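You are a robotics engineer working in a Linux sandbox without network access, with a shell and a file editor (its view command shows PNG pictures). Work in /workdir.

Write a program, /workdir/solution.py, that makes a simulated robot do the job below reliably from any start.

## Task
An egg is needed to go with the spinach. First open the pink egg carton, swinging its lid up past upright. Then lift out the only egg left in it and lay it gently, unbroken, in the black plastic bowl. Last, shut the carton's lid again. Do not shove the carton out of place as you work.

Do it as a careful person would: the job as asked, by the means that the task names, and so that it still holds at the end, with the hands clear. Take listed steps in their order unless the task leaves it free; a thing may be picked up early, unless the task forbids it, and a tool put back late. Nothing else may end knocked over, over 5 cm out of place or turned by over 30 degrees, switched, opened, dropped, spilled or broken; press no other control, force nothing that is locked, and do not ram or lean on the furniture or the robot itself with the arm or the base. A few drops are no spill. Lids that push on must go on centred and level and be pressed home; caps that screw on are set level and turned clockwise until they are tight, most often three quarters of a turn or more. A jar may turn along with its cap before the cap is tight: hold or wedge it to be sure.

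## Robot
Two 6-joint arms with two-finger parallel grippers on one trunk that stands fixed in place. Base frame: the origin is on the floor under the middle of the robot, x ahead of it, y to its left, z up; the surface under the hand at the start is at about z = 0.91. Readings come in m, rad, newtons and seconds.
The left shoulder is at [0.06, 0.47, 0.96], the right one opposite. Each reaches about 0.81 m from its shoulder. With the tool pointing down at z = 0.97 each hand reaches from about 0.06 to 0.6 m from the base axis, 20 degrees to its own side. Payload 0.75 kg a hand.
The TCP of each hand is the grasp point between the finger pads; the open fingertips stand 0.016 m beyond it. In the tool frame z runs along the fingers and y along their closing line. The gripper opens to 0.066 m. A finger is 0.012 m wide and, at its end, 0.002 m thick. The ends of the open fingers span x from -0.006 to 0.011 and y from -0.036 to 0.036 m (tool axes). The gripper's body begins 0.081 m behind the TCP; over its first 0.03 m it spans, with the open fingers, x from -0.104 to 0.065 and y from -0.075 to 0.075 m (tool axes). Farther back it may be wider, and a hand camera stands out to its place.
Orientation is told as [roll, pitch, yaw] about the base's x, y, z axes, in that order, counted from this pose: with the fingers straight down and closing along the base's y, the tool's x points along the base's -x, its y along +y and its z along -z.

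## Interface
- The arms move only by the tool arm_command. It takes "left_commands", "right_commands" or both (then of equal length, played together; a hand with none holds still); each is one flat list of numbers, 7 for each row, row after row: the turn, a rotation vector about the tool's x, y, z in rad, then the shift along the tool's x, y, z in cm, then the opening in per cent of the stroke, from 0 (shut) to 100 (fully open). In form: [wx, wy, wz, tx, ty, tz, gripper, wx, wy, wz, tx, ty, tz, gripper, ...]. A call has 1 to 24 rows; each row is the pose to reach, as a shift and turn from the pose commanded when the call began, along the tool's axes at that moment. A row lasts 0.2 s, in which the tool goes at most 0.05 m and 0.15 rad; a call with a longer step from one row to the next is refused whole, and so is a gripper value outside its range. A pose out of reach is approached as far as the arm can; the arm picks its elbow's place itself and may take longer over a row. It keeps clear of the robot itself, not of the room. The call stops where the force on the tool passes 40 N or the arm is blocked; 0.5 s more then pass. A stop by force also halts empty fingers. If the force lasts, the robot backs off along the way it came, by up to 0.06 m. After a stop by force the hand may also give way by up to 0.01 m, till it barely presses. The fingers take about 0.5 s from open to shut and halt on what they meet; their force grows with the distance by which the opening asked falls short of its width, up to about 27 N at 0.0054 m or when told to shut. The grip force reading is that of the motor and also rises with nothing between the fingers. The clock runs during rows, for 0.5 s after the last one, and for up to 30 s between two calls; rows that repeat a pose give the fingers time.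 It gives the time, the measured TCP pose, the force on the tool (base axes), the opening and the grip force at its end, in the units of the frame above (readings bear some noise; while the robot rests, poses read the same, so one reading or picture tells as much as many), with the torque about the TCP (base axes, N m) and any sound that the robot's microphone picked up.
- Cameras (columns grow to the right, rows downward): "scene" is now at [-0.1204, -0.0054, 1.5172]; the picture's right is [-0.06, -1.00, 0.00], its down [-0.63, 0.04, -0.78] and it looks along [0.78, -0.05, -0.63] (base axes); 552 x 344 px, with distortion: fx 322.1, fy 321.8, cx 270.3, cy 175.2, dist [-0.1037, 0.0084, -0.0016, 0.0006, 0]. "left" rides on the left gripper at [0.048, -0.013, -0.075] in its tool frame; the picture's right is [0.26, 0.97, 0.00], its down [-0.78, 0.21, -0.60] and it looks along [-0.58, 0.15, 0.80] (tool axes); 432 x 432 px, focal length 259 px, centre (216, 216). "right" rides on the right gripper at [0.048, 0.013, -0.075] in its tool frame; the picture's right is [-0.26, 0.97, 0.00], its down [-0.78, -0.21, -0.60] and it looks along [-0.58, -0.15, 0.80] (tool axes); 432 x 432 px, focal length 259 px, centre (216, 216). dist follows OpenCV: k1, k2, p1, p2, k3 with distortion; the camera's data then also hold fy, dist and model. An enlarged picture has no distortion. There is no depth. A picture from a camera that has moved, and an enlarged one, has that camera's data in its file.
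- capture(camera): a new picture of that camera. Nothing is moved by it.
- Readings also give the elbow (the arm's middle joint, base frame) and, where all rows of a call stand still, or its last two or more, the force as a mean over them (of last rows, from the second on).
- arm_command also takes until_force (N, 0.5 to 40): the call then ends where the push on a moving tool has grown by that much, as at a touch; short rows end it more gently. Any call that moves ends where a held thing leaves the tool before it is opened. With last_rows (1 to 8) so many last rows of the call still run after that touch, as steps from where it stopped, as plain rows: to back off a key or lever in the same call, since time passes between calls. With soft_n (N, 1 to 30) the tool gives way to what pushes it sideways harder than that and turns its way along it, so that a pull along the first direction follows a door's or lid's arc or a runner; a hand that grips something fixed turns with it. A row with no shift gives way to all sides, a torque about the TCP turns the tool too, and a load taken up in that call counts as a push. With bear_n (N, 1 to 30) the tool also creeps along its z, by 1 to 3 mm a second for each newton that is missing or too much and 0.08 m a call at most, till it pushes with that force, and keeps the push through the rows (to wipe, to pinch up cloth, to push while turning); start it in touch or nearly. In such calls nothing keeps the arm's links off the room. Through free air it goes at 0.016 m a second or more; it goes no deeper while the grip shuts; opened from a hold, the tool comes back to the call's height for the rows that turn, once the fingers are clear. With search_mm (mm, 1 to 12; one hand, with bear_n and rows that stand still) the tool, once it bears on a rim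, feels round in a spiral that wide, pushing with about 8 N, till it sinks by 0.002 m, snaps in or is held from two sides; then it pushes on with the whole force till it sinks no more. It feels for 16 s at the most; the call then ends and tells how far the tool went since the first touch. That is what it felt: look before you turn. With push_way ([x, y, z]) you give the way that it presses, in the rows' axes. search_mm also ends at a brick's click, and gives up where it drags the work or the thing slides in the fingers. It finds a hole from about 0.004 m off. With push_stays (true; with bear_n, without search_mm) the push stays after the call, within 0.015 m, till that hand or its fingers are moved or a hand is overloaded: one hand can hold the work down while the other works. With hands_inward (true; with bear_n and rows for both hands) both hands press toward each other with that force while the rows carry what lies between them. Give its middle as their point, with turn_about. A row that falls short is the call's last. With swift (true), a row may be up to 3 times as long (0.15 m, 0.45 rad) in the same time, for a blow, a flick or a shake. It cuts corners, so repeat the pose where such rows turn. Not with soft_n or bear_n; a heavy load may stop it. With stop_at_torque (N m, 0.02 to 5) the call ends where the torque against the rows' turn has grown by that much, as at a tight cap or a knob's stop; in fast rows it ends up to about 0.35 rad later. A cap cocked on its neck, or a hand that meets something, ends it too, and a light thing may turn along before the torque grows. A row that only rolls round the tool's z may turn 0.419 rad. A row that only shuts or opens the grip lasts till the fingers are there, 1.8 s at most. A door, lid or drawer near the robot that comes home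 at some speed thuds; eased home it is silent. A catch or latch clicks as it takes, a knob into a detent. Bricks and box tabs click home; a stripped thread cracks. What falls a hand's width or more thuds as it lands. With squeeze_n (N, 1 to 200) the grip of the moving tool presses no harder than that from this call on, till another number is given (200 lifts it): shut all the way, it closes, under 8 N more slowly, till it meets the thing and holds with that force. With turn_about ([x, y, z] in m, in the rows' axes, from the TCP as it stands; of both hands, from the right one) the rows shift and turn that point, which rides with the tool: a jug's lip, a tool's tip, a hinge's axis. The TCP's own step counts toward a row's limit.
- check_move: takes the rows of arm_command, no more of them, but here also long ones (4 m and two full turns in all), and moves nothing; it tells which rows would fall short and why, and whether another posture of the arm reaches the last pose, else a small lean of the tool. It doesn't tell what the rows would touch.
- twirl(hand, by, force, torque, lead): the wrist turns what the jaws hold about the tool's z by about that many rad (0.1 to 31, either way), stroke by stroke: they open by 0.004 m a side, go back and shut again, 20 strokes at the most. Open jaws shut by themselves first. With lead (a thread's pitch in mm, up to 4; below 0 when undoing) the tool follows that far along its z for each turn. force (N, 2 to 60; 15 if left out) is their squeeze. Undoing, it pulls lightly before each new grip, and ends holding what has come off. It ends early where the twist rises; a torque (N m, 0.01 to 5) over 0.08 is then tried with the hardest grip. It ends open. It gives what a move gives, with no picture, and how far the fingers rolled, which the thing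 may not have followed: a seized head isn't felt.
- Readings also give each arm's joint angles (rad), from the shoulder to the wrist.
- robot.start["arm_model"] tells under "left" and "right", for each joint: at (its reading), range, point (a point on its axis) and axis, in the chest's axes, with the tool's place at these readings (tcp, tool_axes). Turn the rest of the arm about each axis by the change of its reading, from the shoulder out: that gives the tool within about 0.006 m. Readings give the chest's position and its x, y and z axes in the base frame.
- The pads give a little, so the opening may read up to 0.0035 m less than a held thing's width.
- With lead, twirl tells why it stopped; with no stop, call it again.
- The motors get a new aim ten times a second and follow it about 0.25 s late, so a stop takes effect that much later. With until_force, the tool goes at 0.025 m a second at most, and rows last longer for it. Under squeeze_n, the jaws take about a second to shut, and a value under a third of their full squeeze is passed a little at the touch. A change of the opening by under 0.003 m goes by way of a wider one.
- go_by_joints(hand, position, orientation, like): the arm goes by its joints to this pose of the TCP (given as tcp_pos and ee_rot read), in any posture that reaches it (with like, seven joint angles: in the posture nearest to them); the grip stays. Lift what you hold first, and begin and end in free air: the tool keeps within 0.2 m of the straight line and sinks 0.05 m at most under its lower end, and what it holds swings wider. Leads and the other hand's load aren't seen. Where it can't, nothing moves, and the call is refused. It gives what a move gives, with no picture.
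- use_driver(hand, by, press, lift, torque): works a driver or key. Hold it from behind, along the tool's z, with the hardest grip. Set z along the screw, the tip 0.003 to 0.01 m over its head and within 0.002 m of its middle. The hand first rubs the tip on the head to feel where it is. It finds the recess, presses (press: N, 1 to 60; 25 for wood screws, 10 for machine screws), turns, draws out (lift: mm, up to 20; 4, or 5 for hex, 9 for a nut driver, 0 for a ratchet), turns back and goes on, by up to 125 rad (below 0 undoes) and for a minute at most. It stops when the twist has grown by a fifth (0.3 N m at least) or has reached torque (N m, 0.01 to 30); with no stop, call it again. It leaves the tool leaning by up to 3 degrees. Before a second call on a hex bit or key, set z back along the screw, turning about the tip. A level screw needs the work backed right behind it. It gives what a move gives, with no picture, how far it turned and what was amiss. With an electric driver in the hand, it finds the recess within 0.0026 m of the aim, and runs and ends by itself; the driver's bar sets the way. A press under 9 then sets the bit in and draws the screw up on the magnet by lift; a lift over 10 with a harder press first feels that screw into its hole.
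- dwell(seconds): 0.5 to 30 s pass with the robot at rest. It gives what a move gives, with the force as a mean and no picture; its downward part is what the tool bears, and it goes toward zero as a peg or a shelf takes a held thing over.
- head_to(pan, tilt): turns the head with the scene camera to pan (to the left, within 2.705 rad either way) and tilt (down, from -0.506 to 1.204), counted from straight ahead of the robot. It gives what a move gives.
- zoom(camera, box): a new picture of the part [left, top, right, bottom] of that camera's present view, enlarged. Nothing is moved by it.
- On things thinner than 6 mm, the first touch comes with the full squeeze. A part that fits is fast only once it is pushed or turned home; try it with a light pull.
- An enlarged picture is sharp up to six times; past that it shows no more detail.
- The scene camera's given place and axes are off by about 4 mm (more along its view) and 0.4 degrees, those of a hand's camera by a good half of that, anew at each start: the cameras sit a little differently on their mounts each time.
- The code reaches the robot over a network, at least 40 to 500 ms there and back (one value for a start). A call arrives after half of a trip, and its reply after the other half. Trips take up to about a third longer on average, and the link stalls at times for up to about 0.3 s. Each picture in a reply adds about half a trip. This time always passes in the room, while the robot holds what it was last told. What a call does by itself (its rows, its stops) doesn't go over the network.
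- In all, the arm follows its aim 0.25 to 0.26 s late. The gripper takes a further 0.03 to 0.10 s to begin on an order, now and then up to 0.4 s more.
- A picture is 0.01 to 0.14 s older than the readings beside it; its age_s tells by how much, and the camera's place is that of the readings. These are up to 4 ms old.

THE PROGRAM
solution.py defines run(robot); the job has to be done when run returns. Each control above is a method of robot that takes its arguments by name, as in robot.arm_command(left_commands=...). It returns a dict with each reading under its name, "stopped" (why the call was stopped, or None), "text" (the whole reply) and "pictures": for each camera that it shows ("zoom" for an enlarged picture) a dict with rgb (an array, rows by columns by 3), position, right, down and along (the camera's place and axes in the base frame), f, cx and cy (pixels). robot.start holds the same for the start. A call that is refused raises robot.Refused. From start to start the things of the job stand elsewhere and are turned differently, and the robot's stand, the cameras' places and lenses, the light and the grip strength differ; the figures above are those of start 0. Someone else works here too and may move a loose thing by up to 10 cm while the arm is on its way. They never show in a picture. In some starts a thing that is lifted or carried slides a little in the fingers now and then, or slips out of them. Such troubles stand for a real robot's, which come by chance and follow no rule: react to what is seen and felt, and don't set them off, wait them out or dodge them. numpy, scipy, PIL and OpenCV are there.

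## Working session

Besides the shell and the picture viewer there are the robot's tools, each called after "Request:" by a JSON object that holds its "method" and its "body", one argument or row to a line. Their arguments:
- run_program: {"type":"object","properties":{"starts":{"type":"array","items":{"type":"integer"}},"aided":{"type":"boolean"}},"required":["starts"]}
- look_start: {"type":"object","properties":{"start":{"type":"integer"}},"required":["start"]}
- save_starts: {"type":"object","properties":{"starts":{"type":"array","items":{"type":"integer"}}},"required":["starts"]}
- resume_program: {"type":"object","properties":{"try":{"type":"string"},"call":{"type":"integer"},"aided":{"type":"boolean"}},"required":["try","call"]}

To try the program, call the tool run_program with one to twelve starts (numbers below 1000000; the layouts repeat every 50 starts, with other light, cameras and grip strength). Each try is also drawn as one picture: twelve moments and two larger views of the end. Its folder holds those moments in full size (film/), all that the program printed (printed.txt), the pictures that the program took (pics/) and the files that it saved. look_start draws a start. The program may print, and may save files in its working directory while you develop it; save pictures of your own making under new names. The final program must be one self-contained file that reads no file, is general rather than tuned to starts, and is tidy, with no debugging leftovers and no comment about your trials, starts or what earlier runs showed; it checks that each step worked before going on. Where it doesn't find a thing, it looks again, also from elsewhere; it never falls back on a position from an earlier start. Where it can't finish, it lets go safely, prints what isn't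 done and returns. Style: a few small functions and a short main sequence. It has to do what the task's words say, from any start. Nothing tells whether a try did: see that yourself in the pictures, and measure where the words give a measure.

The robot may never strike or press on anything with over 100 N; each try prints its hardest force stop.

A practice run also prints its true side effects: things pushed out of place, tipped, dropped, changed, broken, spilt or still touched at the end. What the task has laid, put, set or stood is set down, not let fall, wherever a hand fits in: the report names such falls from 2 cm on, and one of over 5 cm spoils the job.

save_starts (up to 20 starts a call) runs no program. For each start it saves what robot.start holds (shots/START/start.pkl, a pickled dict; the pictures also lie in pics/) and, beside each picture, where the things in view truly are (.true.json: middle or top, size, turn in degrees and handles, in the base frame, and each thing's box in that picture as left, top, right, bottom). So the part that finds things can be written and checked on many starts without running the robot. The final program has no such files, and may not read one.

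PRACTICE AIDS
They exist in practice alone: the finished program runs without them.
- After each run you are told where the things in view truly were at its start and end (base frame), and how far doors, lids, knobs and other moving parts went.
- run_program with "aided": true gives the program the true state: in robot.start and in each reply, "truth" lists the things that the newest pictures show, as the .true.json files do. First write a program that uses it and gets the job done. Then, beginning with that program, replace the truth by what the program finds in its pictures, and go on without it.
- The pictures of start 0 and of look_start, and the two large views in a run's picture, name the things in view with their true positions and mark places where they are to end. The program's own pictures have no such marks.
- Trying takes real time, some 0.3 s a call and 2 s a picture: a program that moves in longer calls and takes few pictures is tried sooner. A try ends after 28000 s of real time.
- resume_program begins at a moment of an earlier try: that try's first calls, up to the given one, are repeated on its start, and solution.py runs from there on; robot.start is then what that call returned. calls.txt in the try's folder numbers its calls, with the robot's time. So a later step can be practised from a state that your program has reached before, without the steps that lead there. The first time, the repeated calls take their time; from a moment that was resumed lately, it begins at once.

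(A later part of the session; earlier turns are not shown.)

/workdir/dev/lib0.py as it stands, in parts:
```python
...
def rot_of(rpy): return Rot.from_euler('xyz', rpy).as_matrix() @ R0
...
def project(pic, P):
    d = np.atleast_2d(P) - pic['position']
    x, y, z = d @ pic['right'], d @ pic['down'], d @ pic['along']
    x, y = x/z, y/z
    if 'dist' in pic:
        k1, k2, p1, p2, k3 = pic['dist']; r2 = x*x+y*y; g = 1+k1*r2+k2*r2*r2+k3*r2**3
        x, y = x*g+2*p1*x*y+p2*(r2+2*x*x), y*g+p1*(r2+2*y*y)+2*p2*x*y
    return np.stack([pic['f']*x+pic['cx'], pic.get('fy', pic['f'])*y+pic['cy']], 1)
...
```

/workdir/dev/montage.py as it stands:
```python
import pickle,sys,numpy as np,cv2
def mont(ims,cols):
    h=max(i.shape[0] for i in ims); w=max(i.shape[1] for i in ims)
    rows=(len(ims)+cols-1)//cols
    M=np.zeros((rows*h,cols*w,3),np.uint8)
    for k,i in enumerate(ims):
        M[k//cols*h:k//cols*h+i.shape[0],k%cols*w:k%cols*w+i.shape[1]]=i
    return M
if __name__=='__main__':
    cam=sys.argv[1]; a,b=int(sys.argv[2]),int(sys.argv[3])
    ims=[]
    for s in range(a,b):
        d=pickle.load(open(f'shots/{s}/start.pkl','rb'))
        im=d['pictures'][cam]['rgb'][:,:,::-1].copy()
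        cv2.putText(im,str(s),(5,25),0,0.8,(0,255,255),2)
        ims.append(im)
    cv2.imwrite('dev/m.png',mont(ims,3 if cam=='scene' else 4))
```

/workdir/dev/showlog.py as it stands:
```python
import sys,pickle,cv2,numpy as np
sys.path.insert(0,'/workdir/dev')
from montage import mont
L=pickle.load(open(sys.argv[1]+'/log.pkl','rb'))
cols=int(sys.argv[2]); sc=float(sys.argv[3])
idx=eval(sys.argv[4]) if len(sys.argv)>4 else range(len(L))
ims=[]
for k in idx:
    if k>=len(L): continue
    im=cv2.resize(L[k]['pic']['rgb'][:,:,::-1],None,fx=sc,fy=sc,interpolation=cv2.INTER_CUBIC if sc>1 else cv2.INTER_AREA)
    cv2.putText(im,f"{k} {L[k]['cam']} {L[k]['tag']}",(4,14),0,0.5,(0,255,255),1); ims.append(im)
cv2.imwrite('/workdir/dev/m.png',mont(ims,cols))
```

View /workdir/dev/m.png

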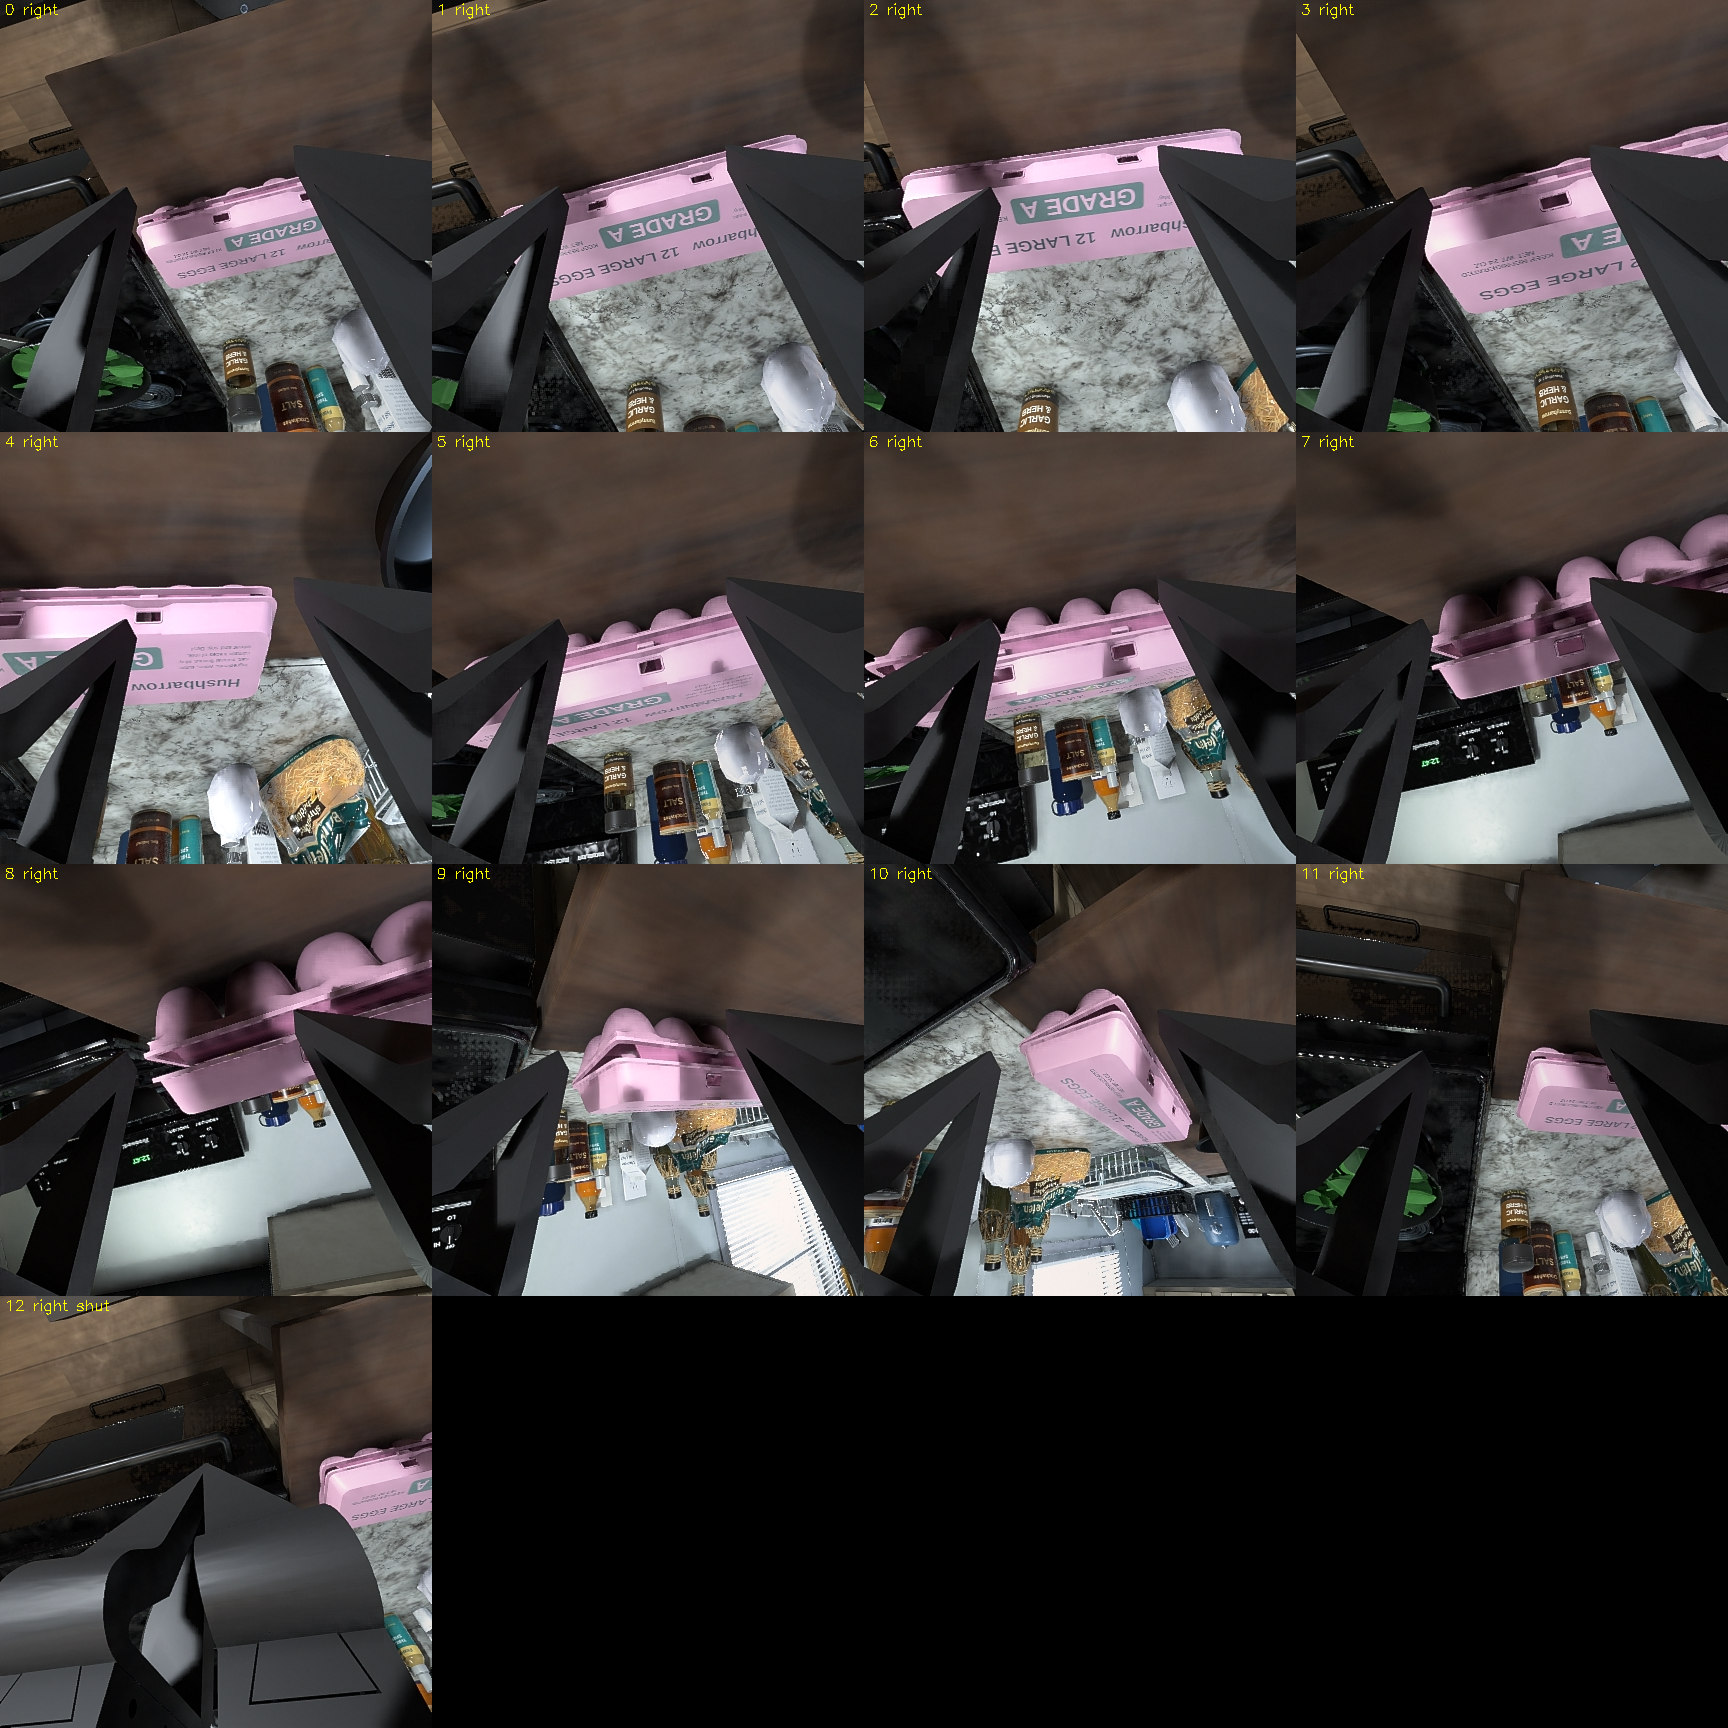

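```bash
cd /workdir; cat > dev/ba.py <<'E'
# bundle adjustment on hand-picked + SIFT features, to get true camera poses
import pickle,cv2,numpy as np,sys,itertools
sys.path.insert(0,'/workdir/dev')
from lib0 import *
from scipy.optimize import least_squares
from scipy.sparse import lil_matrix
L=pickle.load(open('runs/004_start0/log.pkl','rb'))
for k,l in enumerate(L):
    p=l['pic']; r=l['read']
    if l['cam']!='scene':
        h=l['cam']; P=np.array(r[h+'_tcp_pos']); Q=rot_of(r[h+'_ee_rot'])
        print(k,np.round(Q.T@(p['position']-P),4),np.round(Q.T@p['along'],3),np.round(Q.T@p['right'],3),p['f'],p['cx'],p['cy'],P,r[h+'_ee_rot'],r[h+'_wrist_force'])
for s in range(20):
    d=pickle.load(open(f'shots/{s}/start.pkl','rb'))
    for h in ['right','left']:
        p=d['pictures'][h]; P=np.array(d[h+'_tcp_pos']); Q=rot_of(d[h+'_ee_rot'])
        print(s,h,np.round(Q.T@(p['position']-P),4),np.round(Q.T@p['along'],3),np.round(Q.T@p['right'],3),p['f'],p['cx'],p['cy'],'dist' in p)
E
python3 dev/ba.py; python3 dev/showlog.py runs/004_start0 2 1.6 "range(14,19)"
```

```text
0 [ 0.0478  0.012  -0.0743] [-0.576 -0.153  0.803] [-0.256  0.967  0.001] 259.3 216.0 216.0 [ 0.301  -0.2146  1.1252] [-0.01, 0.01, 0.0] [12.4, 14.9, 10.6]
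1 [ 0.0468  0.0141 -0.0741] [-0.575 -0.152  0.804] [-0.256  0.967 -0.001] 259.3 216.0 216.0 [ 0.369  -0.1761  1.1073] [0.012, 0.183, 0.0] [-18.3, -13.7, -14.7]
2 [ 0.0475  0.0129 -0.0763] [-0.584 -0.146  0.799] [-0.252  0.968 -0.007] 259.3 216.0 216.0 [ 0.4005 -0.172   1.0993] [0.005, 0.257, 0.11] [-19.2, -13.3, -12.1]
3 [ 0.0485  0.0126 -0.0745] [-0.58  -0.153  0.8  ] [-0.257  0.966 -0.001] 259.3 216.0 216.0 [ 0.3689 -0.2478  1.036 ] [-0.016, 0.039, 0.016] [14.1, 12.1, 5.9]
4 [ 0.0476  0.0146 -0.0749] [-0.576 -0.153  0.803] [-0.255  0.967  0.001] 259.3 216.0 216.0 [ 0.3705 -0.0936  1.0639] [0.009, -0.03, 0.278] [-15.0, -19.6, -12.3]
5 [ 0.0485  0.0133 -0.0746] [-0.578 -0.153  0.801] [-0.255  0.967  0.001] 259.3 216.0 216.0 [ 0.3225 -0.1178  1.0283] [-0.023, -0.288, 0.016] [11.4, 17.7, 4.8]
6 [ 0.049   0.0117 -0.0744] [-0.582 -0.148  0.8  ] [-0.25   0.968 -0.003] 259.3 216.0 216.0 [ 0.3165 -0.1689  1.0105] [0.005, -0.497, 0.19] [6.5, 14.0, 3.4]
7 [ 0.0488  0.0123 -0.0746] [-0.582 -0.148  0.8  ] [-0.251  0.968 -0.003] 259.3 216.0 216.0 [ 0.3318 -0.2493  0.9833] [0.007, -0.801, 0.0] [5.6, 12.3, -0.3]
8 [ 0.0487  0.0122 -0.0748] [-0.58 -0.15  0.8 ] [-0.251  0.968 -0.001] 259.3 216.0 216.0 [ 0.3588 -0.2708  0.981 ] [0.056, -0.97, -0.049] [-0.7, 2.9, 7.2]
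9 [ 0.0476  0.0132 -0.0753] [-0.576 -0.153  0.803] [-0.257  0.967 -0.   ] 259.3 216.0 216.0 [ 0.3286 -0.3428  0.9919] [-0.013, -0.579, 0.815] [-6.4, -0.5, -7.2]
10 [ 0.0472  0.0113 -0.0753] [-0.576 -0.149  0.804] [-0.253  0.968 -0.002] 259.3 216.0 216.0 [ 0.3979 -0.3892  1.0514] [0.005, -0.316, 1.291] [-13.4, 0.5, -7.5]
11 [ 0.0482  0.0145 -0.0753] [-0.574 -0.158  0.803] [-0.259  0.966  0.005] 259.3 216.0 216.0 [ 0.3081 -0.3722  1.1239] [-0.005, 0.023, 0.41] [1.8, -0.9, -9.7]
12 [ 0.0487  0.0126 -0.0752] [-0.574 -0.154  0.804] [-0.26   0.966 -0.   ] 259.3 216.0 216.0 [ 0.2508 -0.4479  1.163 ] [0.005, -0.019, 0.003] [11.0, 2.1, 8.6]
16 [ 0.0475 -0.013  -0.0759] [-0.578  0.153  0.802] [0.256 0.967 0.   ] 259.3 216.0 216.0 [0.3481 0.1515 1.0971] [0.007, -0.379, -1.29] [-10.7, 10.5, -7.2]
17 [ 0.0469 -0.0127 -0.0757] [-0.58   0.152  0.8  ] [0.256 0.967 0.002] 259.3 216.0 216.0 [0.4108 0.0596 1.0091] [-0.003, -0.649, -1.583] [-14.0, 11.3, -4.0]
18 [ 0.0467 -0.0126 -0.0755] [-0.582  0.152  0.799] [0.255 0.967 0.001] 560.1 216.0 250.6 [0.4108 0.0596 1.0091] [-0.003, -0.649, -1.583] [-14.0, 11.3, -4.0]
0 right [ 0.0479  0.0132 -0.0748] [-0.576 -0.152  0.803] [-0.256  0.967  0.   ] 259.3 216.0 216.0 False
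0 left [ 0.0486 -0.0121 -0.0763] [-0.577  0.153  0.803] [ 0.256  0.967 -0.   ] 259.3 216.0 216.0 False
1 right [ 0.048   0.0127 -0.0747] [-0.577 -0.152  0.802] [-0.255  0.967  0.   ] 259.3 216.0 216.0 False
1 left [ 0.0487 -0.0131 -0.0755] [-0.578  0.153  0.802] [ 0.255  0.967 -0.   ] 259.3 216.0 216.0 False
2 right [ 0.0469  0.0125 -0.0747] [-0.577 -0.153  0.803] [-0.257  0.966 -0.001] 259.3 216.0 216.0 False
2 left [ 0.0466 -0.012  -0.076 ] [-0.577  0.152  0.802] [ 0.254  0.967 -0.   ] 259.3 216.0 216.0 False
3 right [ 0.047   0.0125 -0.0746] [-0.576 -0.151  0.803] [-0.255  0.967 -0.001] 259.3 216.0 216.0 False
3 left [ 0.0464 -0.0124 -0.076 ] [-0.576  0.154  0.803] [ 0.256  0.967 -0.001] 259.3 216.0 216.0 False
4 right [ 0.0487  0.0127 -0.0745] [-0.577 -0.153  0.803] [-0.256  0.967 -0.   ] 259.3 216.0 216.0 False
4 left [ 0.049  -0.0132 -0.076 ] [-0.577  0.153  0.802] [0.256 0.967 0.   ] 259.3 216.0 216.0 False
5 right [ 0.0479  0.0131 -0.0748] [-0.577 -0.152  0.802] [-0.256  0.967 -0.001] 259.3 216.0 216.0 False
5 left [ 0.0485 -0.0124 -0.0758] [-0.577  0.153  0.802] [0.257 0.966 0.   ] 259.3 216.0 216.0 False
6 right [ 0.0487  0.0122 -0.0749] [-0.578 -0.152  0.802] [-0.256  0.967 -0.001] 259.3 216.0 216.0 False
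6 left [ 0.0491 -0.0132 -0.0759] [-0.578  0.152  0.801] [0.255 0.967 0.001] 259.3 216.0 216.0 False
7 right [ 0.0479  0.0136 -0.0744] [-0.577 -0.154  0.803] [-0.258  0.966 -0.   ] 259.3 216.0 216.0 False
7 left [ 0.0482 -0.0116 -0.0763] [-0.576  0.152  0.803] [ 0.255  0.967 -0.001] 259.3 216.0 216.0 False
8 right [ 0.0479  0.0123 -0.0745] [-0.577 -0.153  0.802] [-0.258  0.966 -0.001] 259.3 216.0 216.0 False
8 left [ 0.0469 -0.0134 -0.076 ] [-0.577  0.152  0.803] [ 0.255  0.967 -0.   ] 259.3 216.0 216.0 False
9 right [ 0.0478  0.0135 -0.0749] [-0.576 -0.153  0.803] [-0.256  0.967  0.   ] 259.3 216.0 216.0 False
9 left [ 0.0479 -0.0115 -0.0759] [-0.576  0.154  0.803] [ 0.256  0.967 -0.001] 259.3 216.0 216.0 False
10 right [ 0.0478  0.0131 -0.0748] [-0.577 -0.151  0.803] [-0.255  0.967 -0.001] 259.3 216.0 216.0 False
10 left [ 0.0478 -0.012  -0.076 ] [-0.578  0.152  0.802] [0.255 0.967 0.001] 259.3 216.0 216.0 False
11 right [ 0.0476  0.0132 -0.0745] [-0.576 -0.153  0.803] [-0.256  0.967  0.001] 259.3 216.0 216.0 False
11 left [ 0.0482 -0.012  -0.0758] [-0.576  0.154  0.803] [ 0.258  0.966 -0.001] 259.3 216.0 216.0 False
12 right [ 0.0469  0.0122 -0.0745] [-0.576 -0.154  0.803] [-0.257  0.966  0.001] 259.3 216.0 216.0 False
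12 left [ 0.0468 -0.0133 -0.0761] [-0.577  0.152  0.802] [0.254 0.967 0.   ] 259.3 216.0 216.0 False
13 right [ 0.0473  0.0128 -0.0747] [-0.577 -0.152  0.803] [-0.256  0.967 -0.001] 259.3 216.0 216.0 False
13 left [ 0.0469 -0.0119 -0.0758] [-0.577  0.154  0.802] [ 0.256  0.967 -0.001] 259.3 216.0 216.0 False
14 right [ 0.0482  0.0132 -0.0742] [-0.577 -0.152  0.802] [-0.257  0.967 -0.001] 259.3 216.0 216.0 False
14 left [ 0.0493 -0.012  -0.0762] [-0.576  0.153  0.803] [ 0.256  0.967 -0.001] 259.3 216.0 216.0 False
15 right [ 0.0483  0.0123 -0.0745] [-0.577 -0.155  0.802] [-0.256  0.967  0.003] 259.3 216.0 216.0 False
15 left [ 0.0486 -0.0135 -0.0762] [-0.577  0.151  0.802] [0.257 0.966 0.003] 259.3 216.0 216.0 False
16 right [ 0.0475  0.0131 -0.0746] [-0.577 -0.152  0.802] [-0.257  0.966 -0.001] 259.3 216.0 216.0 False
16 left [ 0.048  -0.0119 -0.0758] [-0.578  0.153  0.802] [0.256 0.967 0.   ] 259.3 216.0 216.0 False
17 right [ 0.0484  0.013  -0.0747] [-0.577 -0.152  0.802] [-0.256  0.967 -0.001] 259.3 216.0 216.0 False
17 left [ 0.0487 -0.0122 -0.0762] [-0.578  0.154  0.802] [ 0.256  0.967 -0.001] 259.3 216.0 216.0 False
18 right [ 0.048   0.0133 -0.0745] [-0.576 -0.152  0.803] [-0.257  0.967 -0.001] 259.3 216.0 216.0 False
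18 left [ 0.0486 -0.0116 -0.0763] [-0.575  0.153  0.804] [ 0.256  0.967 -0.   ] 259.3 216.0 216.0 False
19 right [ 0.0483  0.0124 -0.0747] [-0.577 -0.153  0.802] [-0.255  0.967  0.001] 259.3 216.0 216.0 False
19 left [ 0.0489 -0.0131 -0.0758] [-0.576  0.153  0.803] [0.257 0.967 0.   ] 259.3 216.0 216.0 False
```

View /workdir/dev/m.png

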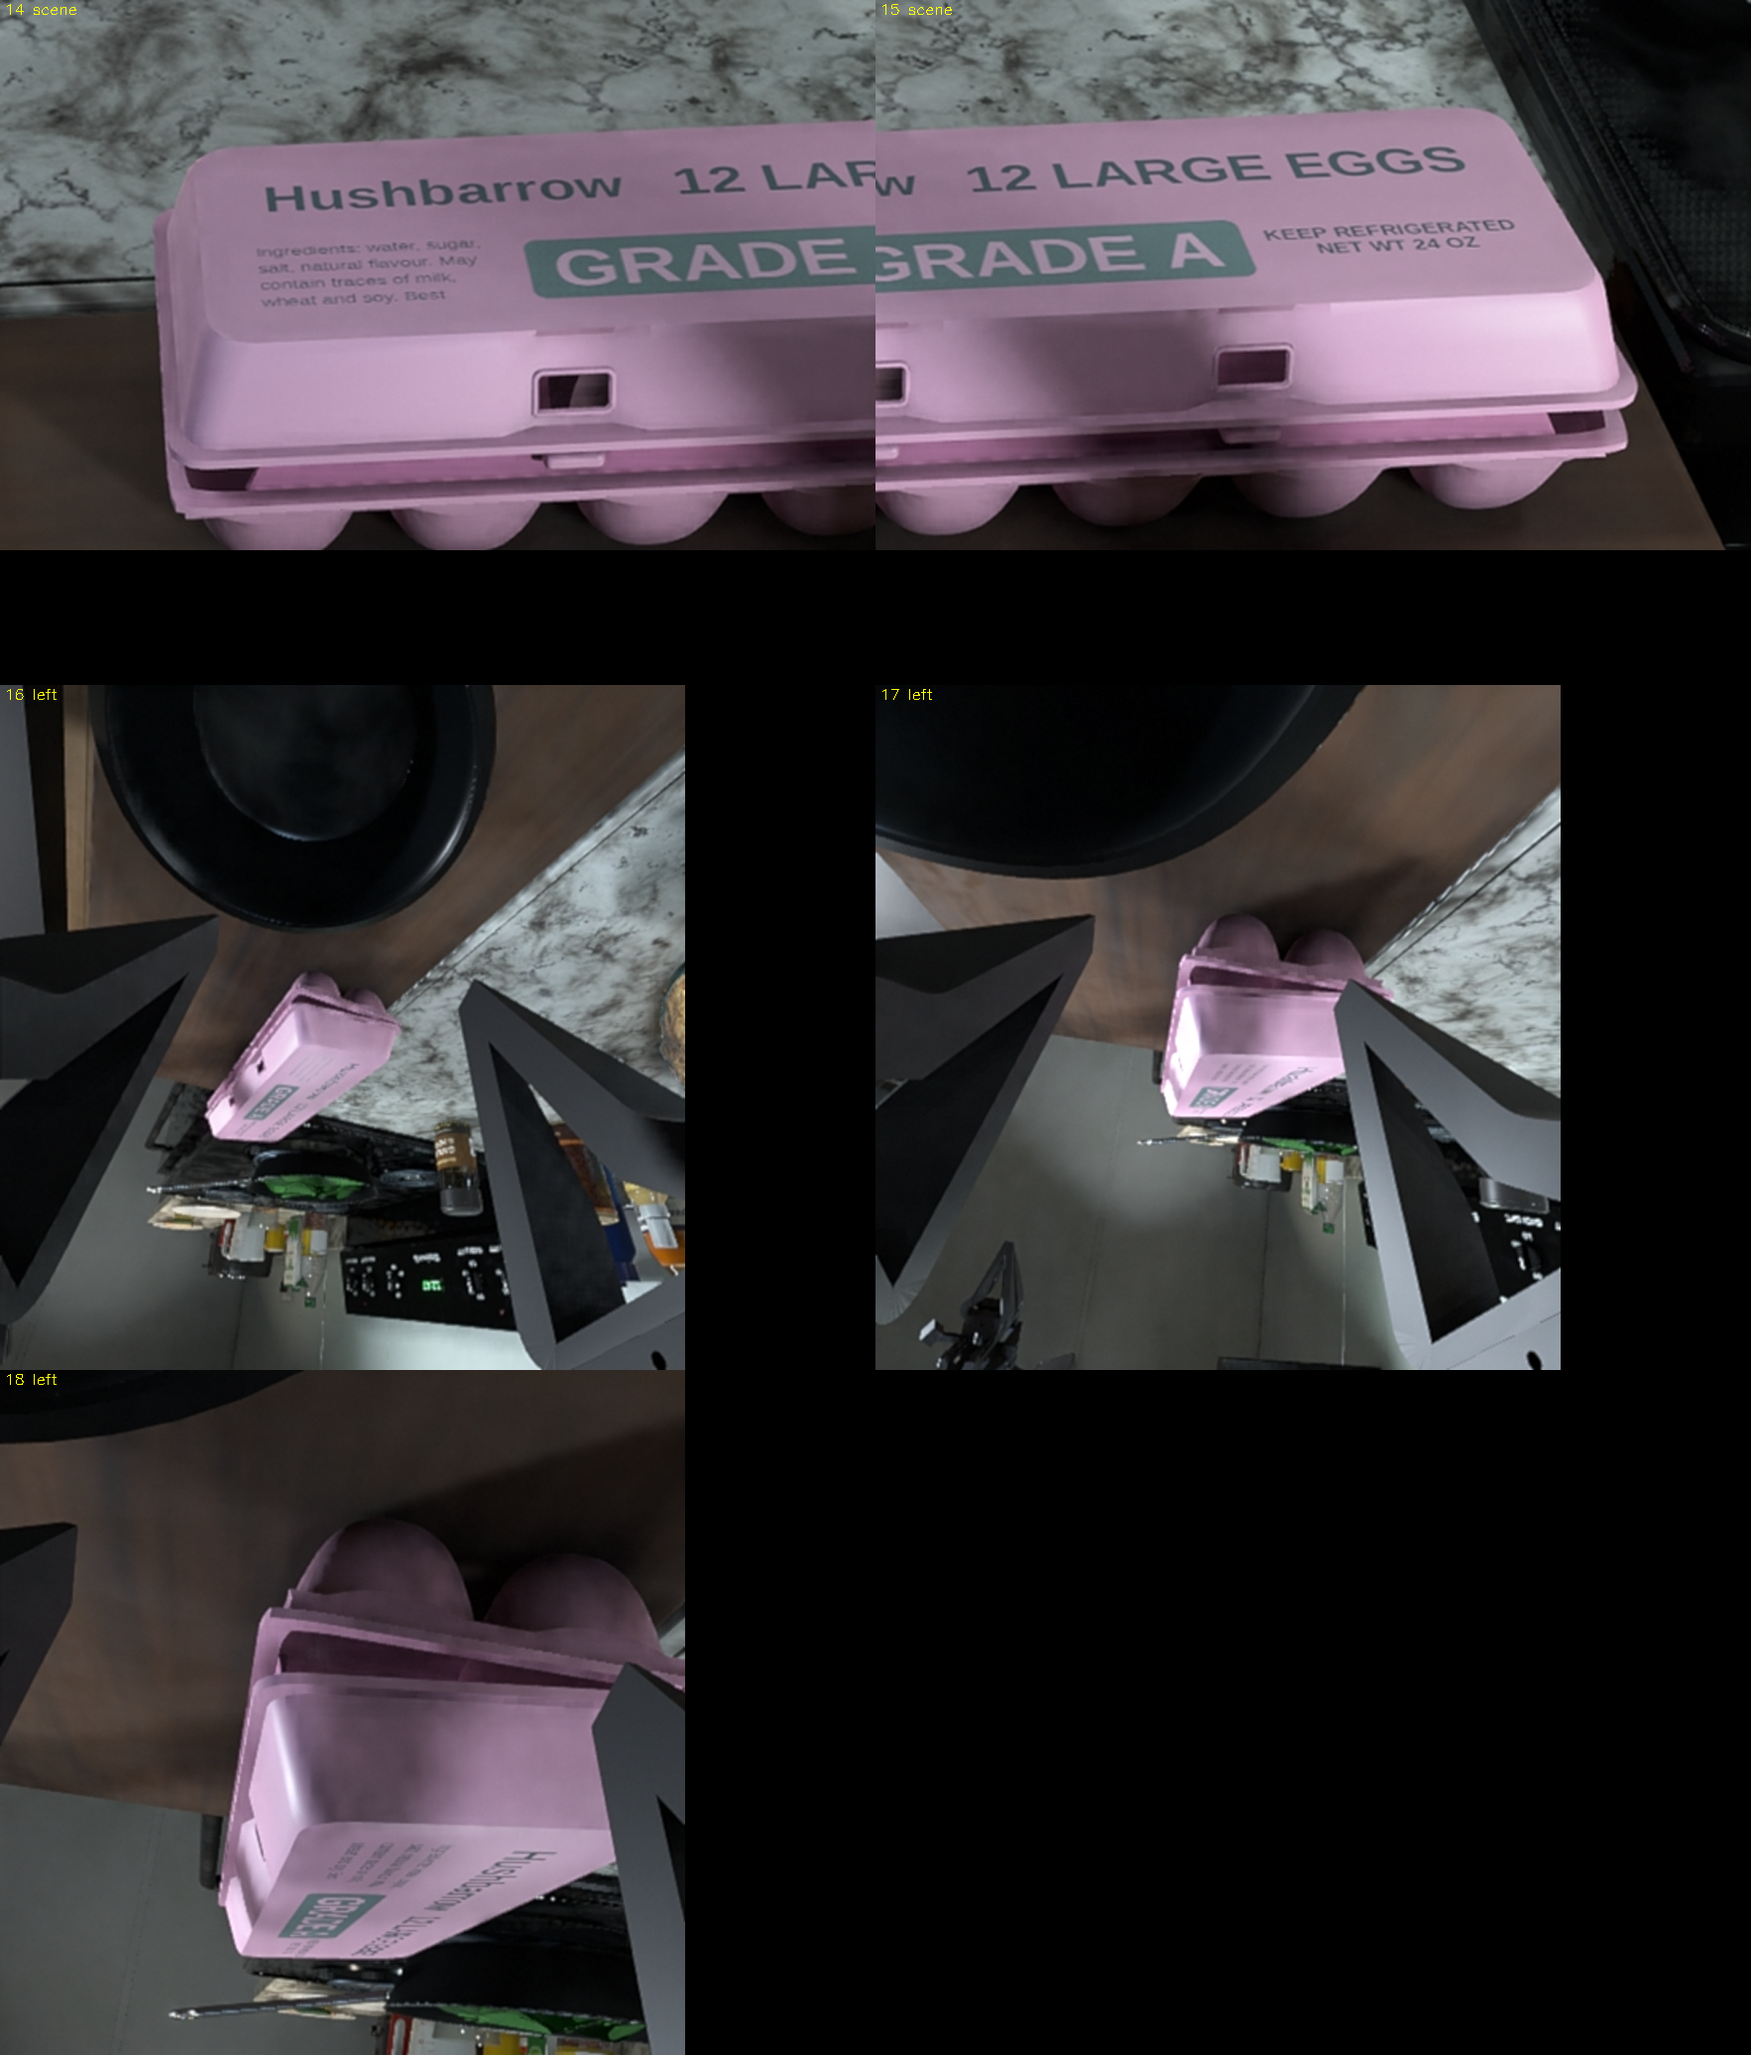

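```bash
cd /workdir; cat > dev/vis0.py <<'E'
import numpy as np, cv2
from scipy.spatial.transform import Rotation as Rot
from scipy.ndimage import map_coordinates, gaussian_filter
from lib0 import *
def chans(rgb):
    f=rgb.astype(np.float32); r,g,b=f[...,0],f[...,1],f[...,2]
    lin=np.minimum(r,b)-g
    return dict(pink=gaussian_filter(lin,0.7)/(gaussian_filter(np.maximum(r,b),0.7)+25), lin=gaussian_filter(lin,0.5)/200, light=gaussian_filter(f.mean(2),0.5)/500)
def rr(x0,x1,hy,r,z):
    out=[]
    for k,(cx,cy) in enumerate([(x1-r,hy-r),(x0+r,hy-r),(x0+r,r-hy),(x1-r,r-hy)]):
        for a in (k+np.linspace(0,1,5))*np.pi/2: out.append((cx+r*np.cos(a),cy+r*np.sin(a),z))
    return np.array(out)
def ring(r,z,n=16,c=(0,0)):
    a=np.arange(n)*2*np.pi/n
    return np.stack([c[0]+r*np.cos(a),c[1]+r*np.sin(a),np.full(n,z)],1)
S0=dict(lf0=-.104,lf1=0.,lfy=.147,lfr=.012,lfz0=0.,lfz1=.0025,ls0=-.099,ls1=-.005,lsy=.142,lt0=-.092,lt1=-.012,lty=.135,ltr=.012,ltz=.032,
 la0=-.082,la1=-.057,lay0=-.05,lay1=.05,wy=.048,wh=.009,wz0=.008,wz1=.017,wx0=-.098,wx1=-.098,
 b0=-.053,b1=.053,by=.147,br=.003,bz0=.038,bz1=.040,cx=.024,cy=.048,r0=.008,r1=.014,r2=.019,r3=.022,r4=.0235)
def model(S,ang=np.radians(6.8)):
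    Q=Rot.from_rotvec([0,ang,0]).as_matrix(); piv=np.array([.053,0,.04])
    lid=lambda P: np.array(P)@Q.T+piv
    s=S
    solids=[lid(np.vstack([rr(s['lf0'],s['lf1'],s['lfy'],s['lfr'],z) for z in (s['lfz0'],s['lfz1'])])),
      lid(np.vstack([rr(s['ls0'],s['ls1'],s['lsy'],s['ltr'],s['lfz1']),rr(s['lt0'],s['lt1'],s['lty'],s['ltr'],s['ltz'])])),
      np.vstack([rr(s['b0'],s['b1'],s['by'],s['br'],z) for z in (s['bz0'],s['bz1'])])]
    for i in (-1,1):
        for j in np.arange(6)-2.5:
            solids.append(np.vstack([ring(s['r%d'%k],z,c=(i*s['cx'],j*s['cy'])) for k,z in enumerate([0,.005,.015,.028,.038])]))
    marks=[(lid([[s['la0'],s['lay0'],s['ltz']],[s['la1'],s['lay0'],s['ltz']],[s['la1'],s['lay1'],s['ltz']],[s['la0'],s['lay1'],s['ltz']]]),Q[:,2],'lin')]
    for i in (-1,1):
        y=i*s['wy']
        marks.append((lid([[s['wx0'],y-s['wh'],s['wz0']],[s['wx0'],y+s['wh'],s['wz0']],[s['wx1'],y+s['wh'],s['wz1']],[s['wx1'],y-s['wh'],s['wz1']]]),-Q[:,0],'light'))
    return solids,marks
def verts(m): return np.vstack(m[0]+[k[0] for k in m[1]])
def fingers(gap=.066):
    out=[]
    for sg in (-1,1):
        out.append(np.array([[x,sg*(gap/2+y),z] for x,y,z in [(.006,0,.016),(-.006,0,.016),(.006,.003,.016),(-.006,.003,.016),(-.032,0,-.055),(.012,0,-.055),(.014,.035,-.04),(-.03,.035,-.05)]]))
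    return out
MOUNT={'right':([.048,.013,-.075],[-.256,.967,0],[-.577,-.153,.802]),'left':([.048,-.013,-.075],[.256,.967,0],[-.577,.153,.802])}
def toolpic(pic,h):
    p,r,a=map(np.array,MOUNT[h]); a=a/np.linalg.norm(a); r=r-a*(a@r); r/=np.linalg.norm(r)
    return dict(pic,position=p,right=r,along=a,down=np.cross(a,r))
def hullmask(pic,solids,grow=0):
    M=np.zeros(pic['rgb'].shape[:2],np.uint8)
    for s in solids:
        if ((s-pic['position'])@pic['along']).min()<0.005: continue
        cv2.fillConvexPoly(M,cv2.convexHull(np.round(project(pic,s)*8-4).astype(np.int32)),1,shift=3)
    if grow: M=cv2.dilate(M,cv2.getStructuringElement(cv2.MORPH_ELLIPSE,(2*grow+1,2*grow+1)))
    return M
def moved(pic,x):
    Q=Rot.from_rotvec(x[:3]).as_matrix()
    return dict(pic,position=pic['position']+x[3:6],**{k:Q@pic[k] for k in ('right','down','along')})
def samples(pic,m,hidden,step=4):
    """edge samples: i,j,t,normal (pointing from pink to not pink),channel"""
    solids,marks=m; out=[]; off=0
    V=verts(m); U=project(pic,V); depth=(V-pic['position'])@pic['along']
    M=hullmask(pic,solids); inner=cv2.erode(M,np.ones((3,3),np.uint8)); H,W=M.shape
    def add(idx,sign,ch,sil):
        c=U[idx].mean(0); carry=0
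        for i,j in zip(idx,np.roll(idx,-1)):
            d=U[j]-U[i]; ln=np.linalg.norm(d)
            if ln<1e-6: continue
            n=np.array([d[1],-d[0]])/ln
            if n@(U[i]-c)<0: n=-n
            if sil: ss=np.arange(carry,ln,step); carry=(carry-ln)%step
            else: ss=np.linspace(.2,.8,max(2,int(ln/step*1.5)))*ln
            for s in ss:
                u=U[i]+d*s/ln; x,y=int(u[0]),int(u[1])
                if not(3<x<W-4 and 3<y<H-4) or hidden[y,x]: continue
                if sil:
                    x2,y2=(u+2*n).astype(int)
                    if M[y2,x2]: continue
                out.append((i,j,s/ln,*(sign*n),ch))
    for s in solids:
        idx=np.arange(off,off+len(s)); off+=len(s)
        if depth[idx].min()<.005: continue
        add(idx[cv2.convexHull(U[idx].astype(np.float32),returnPoints=False)[:,0]],1,0,True)
    for P,nrm,ch in marks:
        idx=np.arange(off,off+len(P)); off+=len(P)
        v=pic['position']-P.mean(0)
        if v@nrm/np.linalg.norm(v)>.25: add(idx,-1,{'lin':1,'light':2}[ch],False)
    return np.array(out).reshape(-1,6)
def pts(V,E): 
    i,j=E[:,0].astype(int),E[:,1].astype(int); t=E[:,2:3]
    return V[i]*(1-t)+V[j]*t
def search(C,U,E,rng):
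    s=np.arange(-rng-1,rng+1.01,.5); N=E[:,3:5]
    P=U[:,None]+s[None,:,None]*N[:,None]-.5
    prof=np.zeros(P.shape[:2])
    for k,name in enumerate(['pink' if rng>2 else 'lin','lin','light']):
        w=E[:,5]==k
        prof[w]=map_coordinates(C[name],[P[w,:,1],P[w,:,0]],order=1,mode='nearest')
    g=prof[:,:-4]-prof[:,4:]; s=s[2:-2]
    k=np.argmax(g*(1-.3*(s/rng)**2),1); best=g[np.arange(len(g)),k]
    w=np.clip(g-.6*best[:,None],0,None)*(np.abs(s[None]-s[k][:,None])<=2)
    o=(w*s).sum(1)/(w.sum(1)+1e-9)
    return U+o[:,None]*N,best
def coarse(pic,C,m,hidden,r=50):
    big=dict(pic,cx=pic['cx']+r,cy=pic['cy']+r,rgb=np.zeros((pic['rgb'].shape[0]+2*r,pic['rgb'].shape[1]+2*r,3),np.uint8))
    M=hullmask(big,m[0]).astype(np.float32)
    T=(np.clip((C['pink']-.04)/.04,-1,1)*(1-hidden)).astype(np.float32)
    sc=cv2.matchTemplate(M,T,cv2.TM_CCORR); y,x=np.unravel_index(sc.argmax(),sc.shape)
    du,dv=r-x,r-y
    return (pic['right']*dv-pic['down']*du)/pic['f']
E
cat > dev/fitmodel.py <<'E'
import sys,pickle; sys.path.insert(0,'/workdir/dev')
from vis0 import *
from montage import mont
from scipy.optimize import least_squares
L=pickle.load(open('runs/004_start0/log.pkl','rb'))
L=[l for l in L if l['tag']!='shut']
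org=np.array([.45,-.17,.91]); S=dict(S0); names=list(S)
views=[]
for l in L:
    pic=dict(l['pic'],position=l['pic']['position']-org); C=chans(pic['rgb'])
    hid=hullmask(toolpic(pic,l['cam']),fingers(),10) if l['cam']!='scene' else np.zeros(pic['rgb'].shape[:2],np.uint8)
    x=np.zeros(6); x[:3]=coarse(pic,C,model(S),hid)
    views.append(dict(pic=pic,C=C,hid=hid,x=x,cam=l['cam']))
def rho(r): return r/np.sqrt(np.sqrt(1+r*r/1.5))
for it,rng in enumerate([14,10,8,6,6,5,4,4,3,3,3,3,2,2,2]):
    m=model(S); V=verts(m)
    dV=[(verts(model(dict(S,**{n:S[n]+1e-4})))-V)/1e-4 for n in names]
    nS=len(names); n=nS+6*len(views); A=np.zeros((n,n)); bb=np.zeros(n); rs=[]
    for k,v in enumerate(views):
        p=moved(v['pic'],v['x']); E=samples(p,m,v['hid']); U=project(p,pts(V,E))
        F,best=search(v['C'],U,E,rng*(1 if p['f']<400 else 1.5)); ok=best>.02; E,F,U=E[ok],F[ok],U[ok]; N=E[:,3:5]
        r=((U-F)*N).sum(1); J=np.zeros((len(r),n)); v['F']=F
        for a in range(6):
            d=np.zeros(6); d[a]=1e-4
            J[:,nS+6*k+a]=((project(moved(v['pic'],v['x']+d),pts(V,E))-U)*N).sum(1)/1e-4
        if it>=2:
          for a in range(nS): J[:,a]=((project(p,pts(V+1e-4*dV[a],E))-U)*N).sum(1)/1e-4
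        w=1/(1+(r/max(.8,rng/3))**2)*(.3 if p['f']<400 else .15); A+=J.T@(J*w[:,None]); bb-=J.T@(w*r); rs.append(np.median(abs(r)))
        sg=np.array([.05]*3+[.006]*3) if v['cam']!='scene' else np.array([.005]*3+[.004]*3)
        ii=nS+6*k+np.arange(6); A[ii,ii]+=1/sg**2; bb[ii]-=v['x']/sg**2
    for a,nm in enumerate(names):
        sg=1e-5 if nm in('bz1','cx','cy') else .003
        A[a,a]+=1/sg**2; bb[a]-=(S[nm]-S0[nm])/sg**2
    d=np.linalg.solve(A,bb)
    for a,nm in enumerate(names): S[nm]+=d[a]
    for k,v in enumerate(views): v['x']+=d[nS+6*k:nS+6*k+6]
    print(it,np.round(rs,2))
print({k:round(float(x),4) for k,x in S.items()})
pickle.dump((S,[v['x'] for v in views]),open('dev/fit0.pkl','wb'))
ims=[]
for v,l in zip(views,L):
    p=moved(v['pic'],v['x']); m=model(S); E=samples(p,m,v['hid']); U=project(p,pts(verts(m),E))
    im=cv2.resize(p['rgb'][:,:,::-1],None,fx=2,fy=2,interpolation=cv2.INTER_CUBIC)
    for u in U: cv2.circle(im,tuple((u*2).astype(int)),1,(0,255,0),-1)
    cs,_=cv2.findContours(cv2.resize(v['hid'],None,fx=2,fy=2),0,1); cv2.drawContours(im,cs,-1,(0,255,255))
    ims.append(im[100:700,:864])
    s=''
    if v['cam']!='scene':
        tp=toolpic(v['pic'],v['cam']); Rt=np.stack([tp[k] for k in('right','down','along')],1)
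        tcp=lambda q: q['position']-np.stack([q[k] for k in('right','down','along')],1)@Rt.T@tp['position']
        s=np.round((tcp(p)-tcp(v['pic']))*1000,1)
    print(v['cam'],np.round(np.degrees(v['x'][:3]),2),np.round(v['x'][3:]*1000,1),'tcp err',s)
cv2.imwrite('dev/m.png',mont([ims[i] for i in (0,2,5,7,8,9,13,17)],2))
E
python3 dev/fitmodel.py
```

```text
0 [2.03 2.46 3.46 4.01 3.82 2.66 2.9  4.1  5.21 1.38 1.16 1.24 1.38 1.4
 1.39 1.79 1.26 2.27]
1 [0.55 0.71 1.2  1.03 1.19 1.26 1.64 1.92 2.91 0.53 0.6  0.64 0.75 1.14
 1.27 0.85 0.76 1.27]
2 [0.53 0.74 0.66 1.01 0.82 0.58 0.92 1.59 2.19 0.64 0.61 0.47 0.64 1.15
 1.2  0.71 0.67 1.25]
3 [0.18 0.24 0.25 0.21 0.43 0.3  0.73 0.57 0.79 0.47 0.34 0.35 0.24 0.22
 0.28 0.51 0.62 0.51]
4 [0.16 0.17 0.21 0.24 0.29 0.32 0.52 0.52 0.52 0.42 0.25 0.31 0.2  0.18
 0.18 0.49 0.46 0.4 ]
5 [0.16 0.17 0.2  0.24 0.3  0.33 0.47 0.51 0.52 0.41 0.24 0.27 0.19 0.16
 0.16 0.49 0.43 0.29]
6 [0.16 0.17 0.23 0.25 0.3  0.32 0.43 0.5  0.5  0.35 0.23 0.28 0.19 0.16
 0.16 0.43 0.44 0.31]
7 [0.16 0.17 0.21 0.23 0.28 0.32 0.37 0.5  0.51 0.34 0.21 0.31 0.19 0.15
 0.16 0.44 0.42 0.33]
8 [0.17 0.17 0.19 0.23 0.23 0.31 0.34 0.47 0.44 0.35 0.21 0.29 0.18 0.15
 0.16 0.42 0.41 0.3 ]
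9 [0.16 0.19 0.19 0.2  0.22 0.31 0.29 0.44 0.42 0.3  0.22 0.29 0.18 0.16
 0.17 0.42 0.4  0.32]
10 [0.15 0.19 0.2  0.18 0.21 0.33 0.29 0.42 0.4  0.29 0.21 0.28 0.19 0.16
 0.17 0.41 0.4  0.32]
11 [0.15 0.19 0.2  0.19 0.22 0.32 0.29 0.42 0.39 0.32 0.21 0.25 0.19 0.16
 0.17 0.42 0.42 0.33]
12 [0.24 0.21 0.33 0.32 0.51 0.3  0.59 0.93 1.16 0.44 0.34 0.45 0.19 0.16
 0.18 0.83 1.01 0.31]
13 [0.12 0.14 0.16 0.23 0.38 0.32 0.28 0.28 0.4  0.17 0.34 0.34 0.22 0.14
 0.14 0.3  0.3  0.41]
14 [0.13 0.12 0.14 0.18 0.35 0.31 0.22 0.26 0.36 0.16 0.26 0.28 0.24 0.14
 0.14 0.26 0.21 0.44]
{'lf0': -0.1063, 'lf1': 0.0006, 'lfy': 0.1481, 'lfr': 0.0113, 'lfz0': -0.0001, 'lfz1': 0.0029, 'ls0': -0.1029, 'ls1': -0.0029, 'lsy': 0.1481, 'lt0': -0.0942, 'lt1': -0.0113, 'lty': 0.1372, 'ltr': 0.0107, 'ltz': 0.0293, 'la0': -0.0818, 'la1': -0.0584, 'lay0': -0.0513, 'lay1': 0.0563, 'wy': 0.0483, 'wh': 0.0087, 'wz0': 0.0072, 'wz1': 0.0164, 'wx0': -0.0971, 'wx1': -0.0956, 'b0': -0.0527, 'b1': 0.0539, 'by': 0.1477, 'br': 0.008, 'bz0': 0.0356, 'bz1': 0.04, 'cx': 0.024, 'cy': 0.048, 'r0': 0.0126, 'r1': 0.0175, 'r2': 0.0218, 'r3': 0.0269, 'r4': 0.0236}
right [4.85 0.73 0.54] [-7.2  3.1  6.4] tcp err [-8.1 10.   5. ]
right [4.97 0.76 0.26] [-4.   1.3  6.4] tcp err [-5.1  8.7  5.2]
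right [5.09 0.92 0.52] [-2.9 -1.2  4. ] tcp err [-4.2  6.6  3.1]
right [ 5.01  0.12 -0.16] [-6.7  1.7  5.8] tcp err [-6.8  8.3  4.8]
right [4.93 1.34 0.41] [-6.5  2.   5.3] tcp err [-8.3  8.7  4.5]
right [ 1.27  0.96 -6.34] [ -6.1 -11.4   0.4] tcp err [ -9.  -17.4  -1.1]
right [4.43 1.86 0.61] [-13.2   3.    4.2] tcp err [-14.6   7.2   2. ]
right [3.56 3.22 0.97] [-14.2   1.    0.1] tcp err [-15.1   3.7  -5.5]
right [2.88 3.68 0.44] [-15.5   0.6  -2.2] tcp err [-15.8   1.6  -8.5]
right [ 3.36 -2.44 -2.03] [-5.1 -3.4  1.5] tcp err [-2.  -3.8  7.3]
right [ 3.62 -2.57 -1.34] [-3.9 -5.1 -0.9] tcp err [ 0.1 -2.5  4.6]
right [ 4.47 -0.92  0.7 ] [-4.3 -0.3  2.6] tcp err [-3.2  6.1  4.1]
scene [-0.   -0.34 -0.04] [ 5.5 -1.4  1.4] tcp err 
scene [ 0.11 -0.34  0.04] [ 5.5 -3.2  1.4] tcp err 
scene [-0.1  -0.3  -0.12] [4.1 0.7 3.2] tcp err 
left [ 2.47 -1.43 -1.11] [2.1 1.5 2.5] tcp err [2.1 3.2 0.5]
left [ 2.61 -1.48 -1.99] [-1.3  1.  -2.9] tcp err [-3.4  2.1 -6.4]
left [ 2.59 -1.76 -2.06] [-1.   0.4 -3.8] tcp err [-3.   1.5 -7.3]
```

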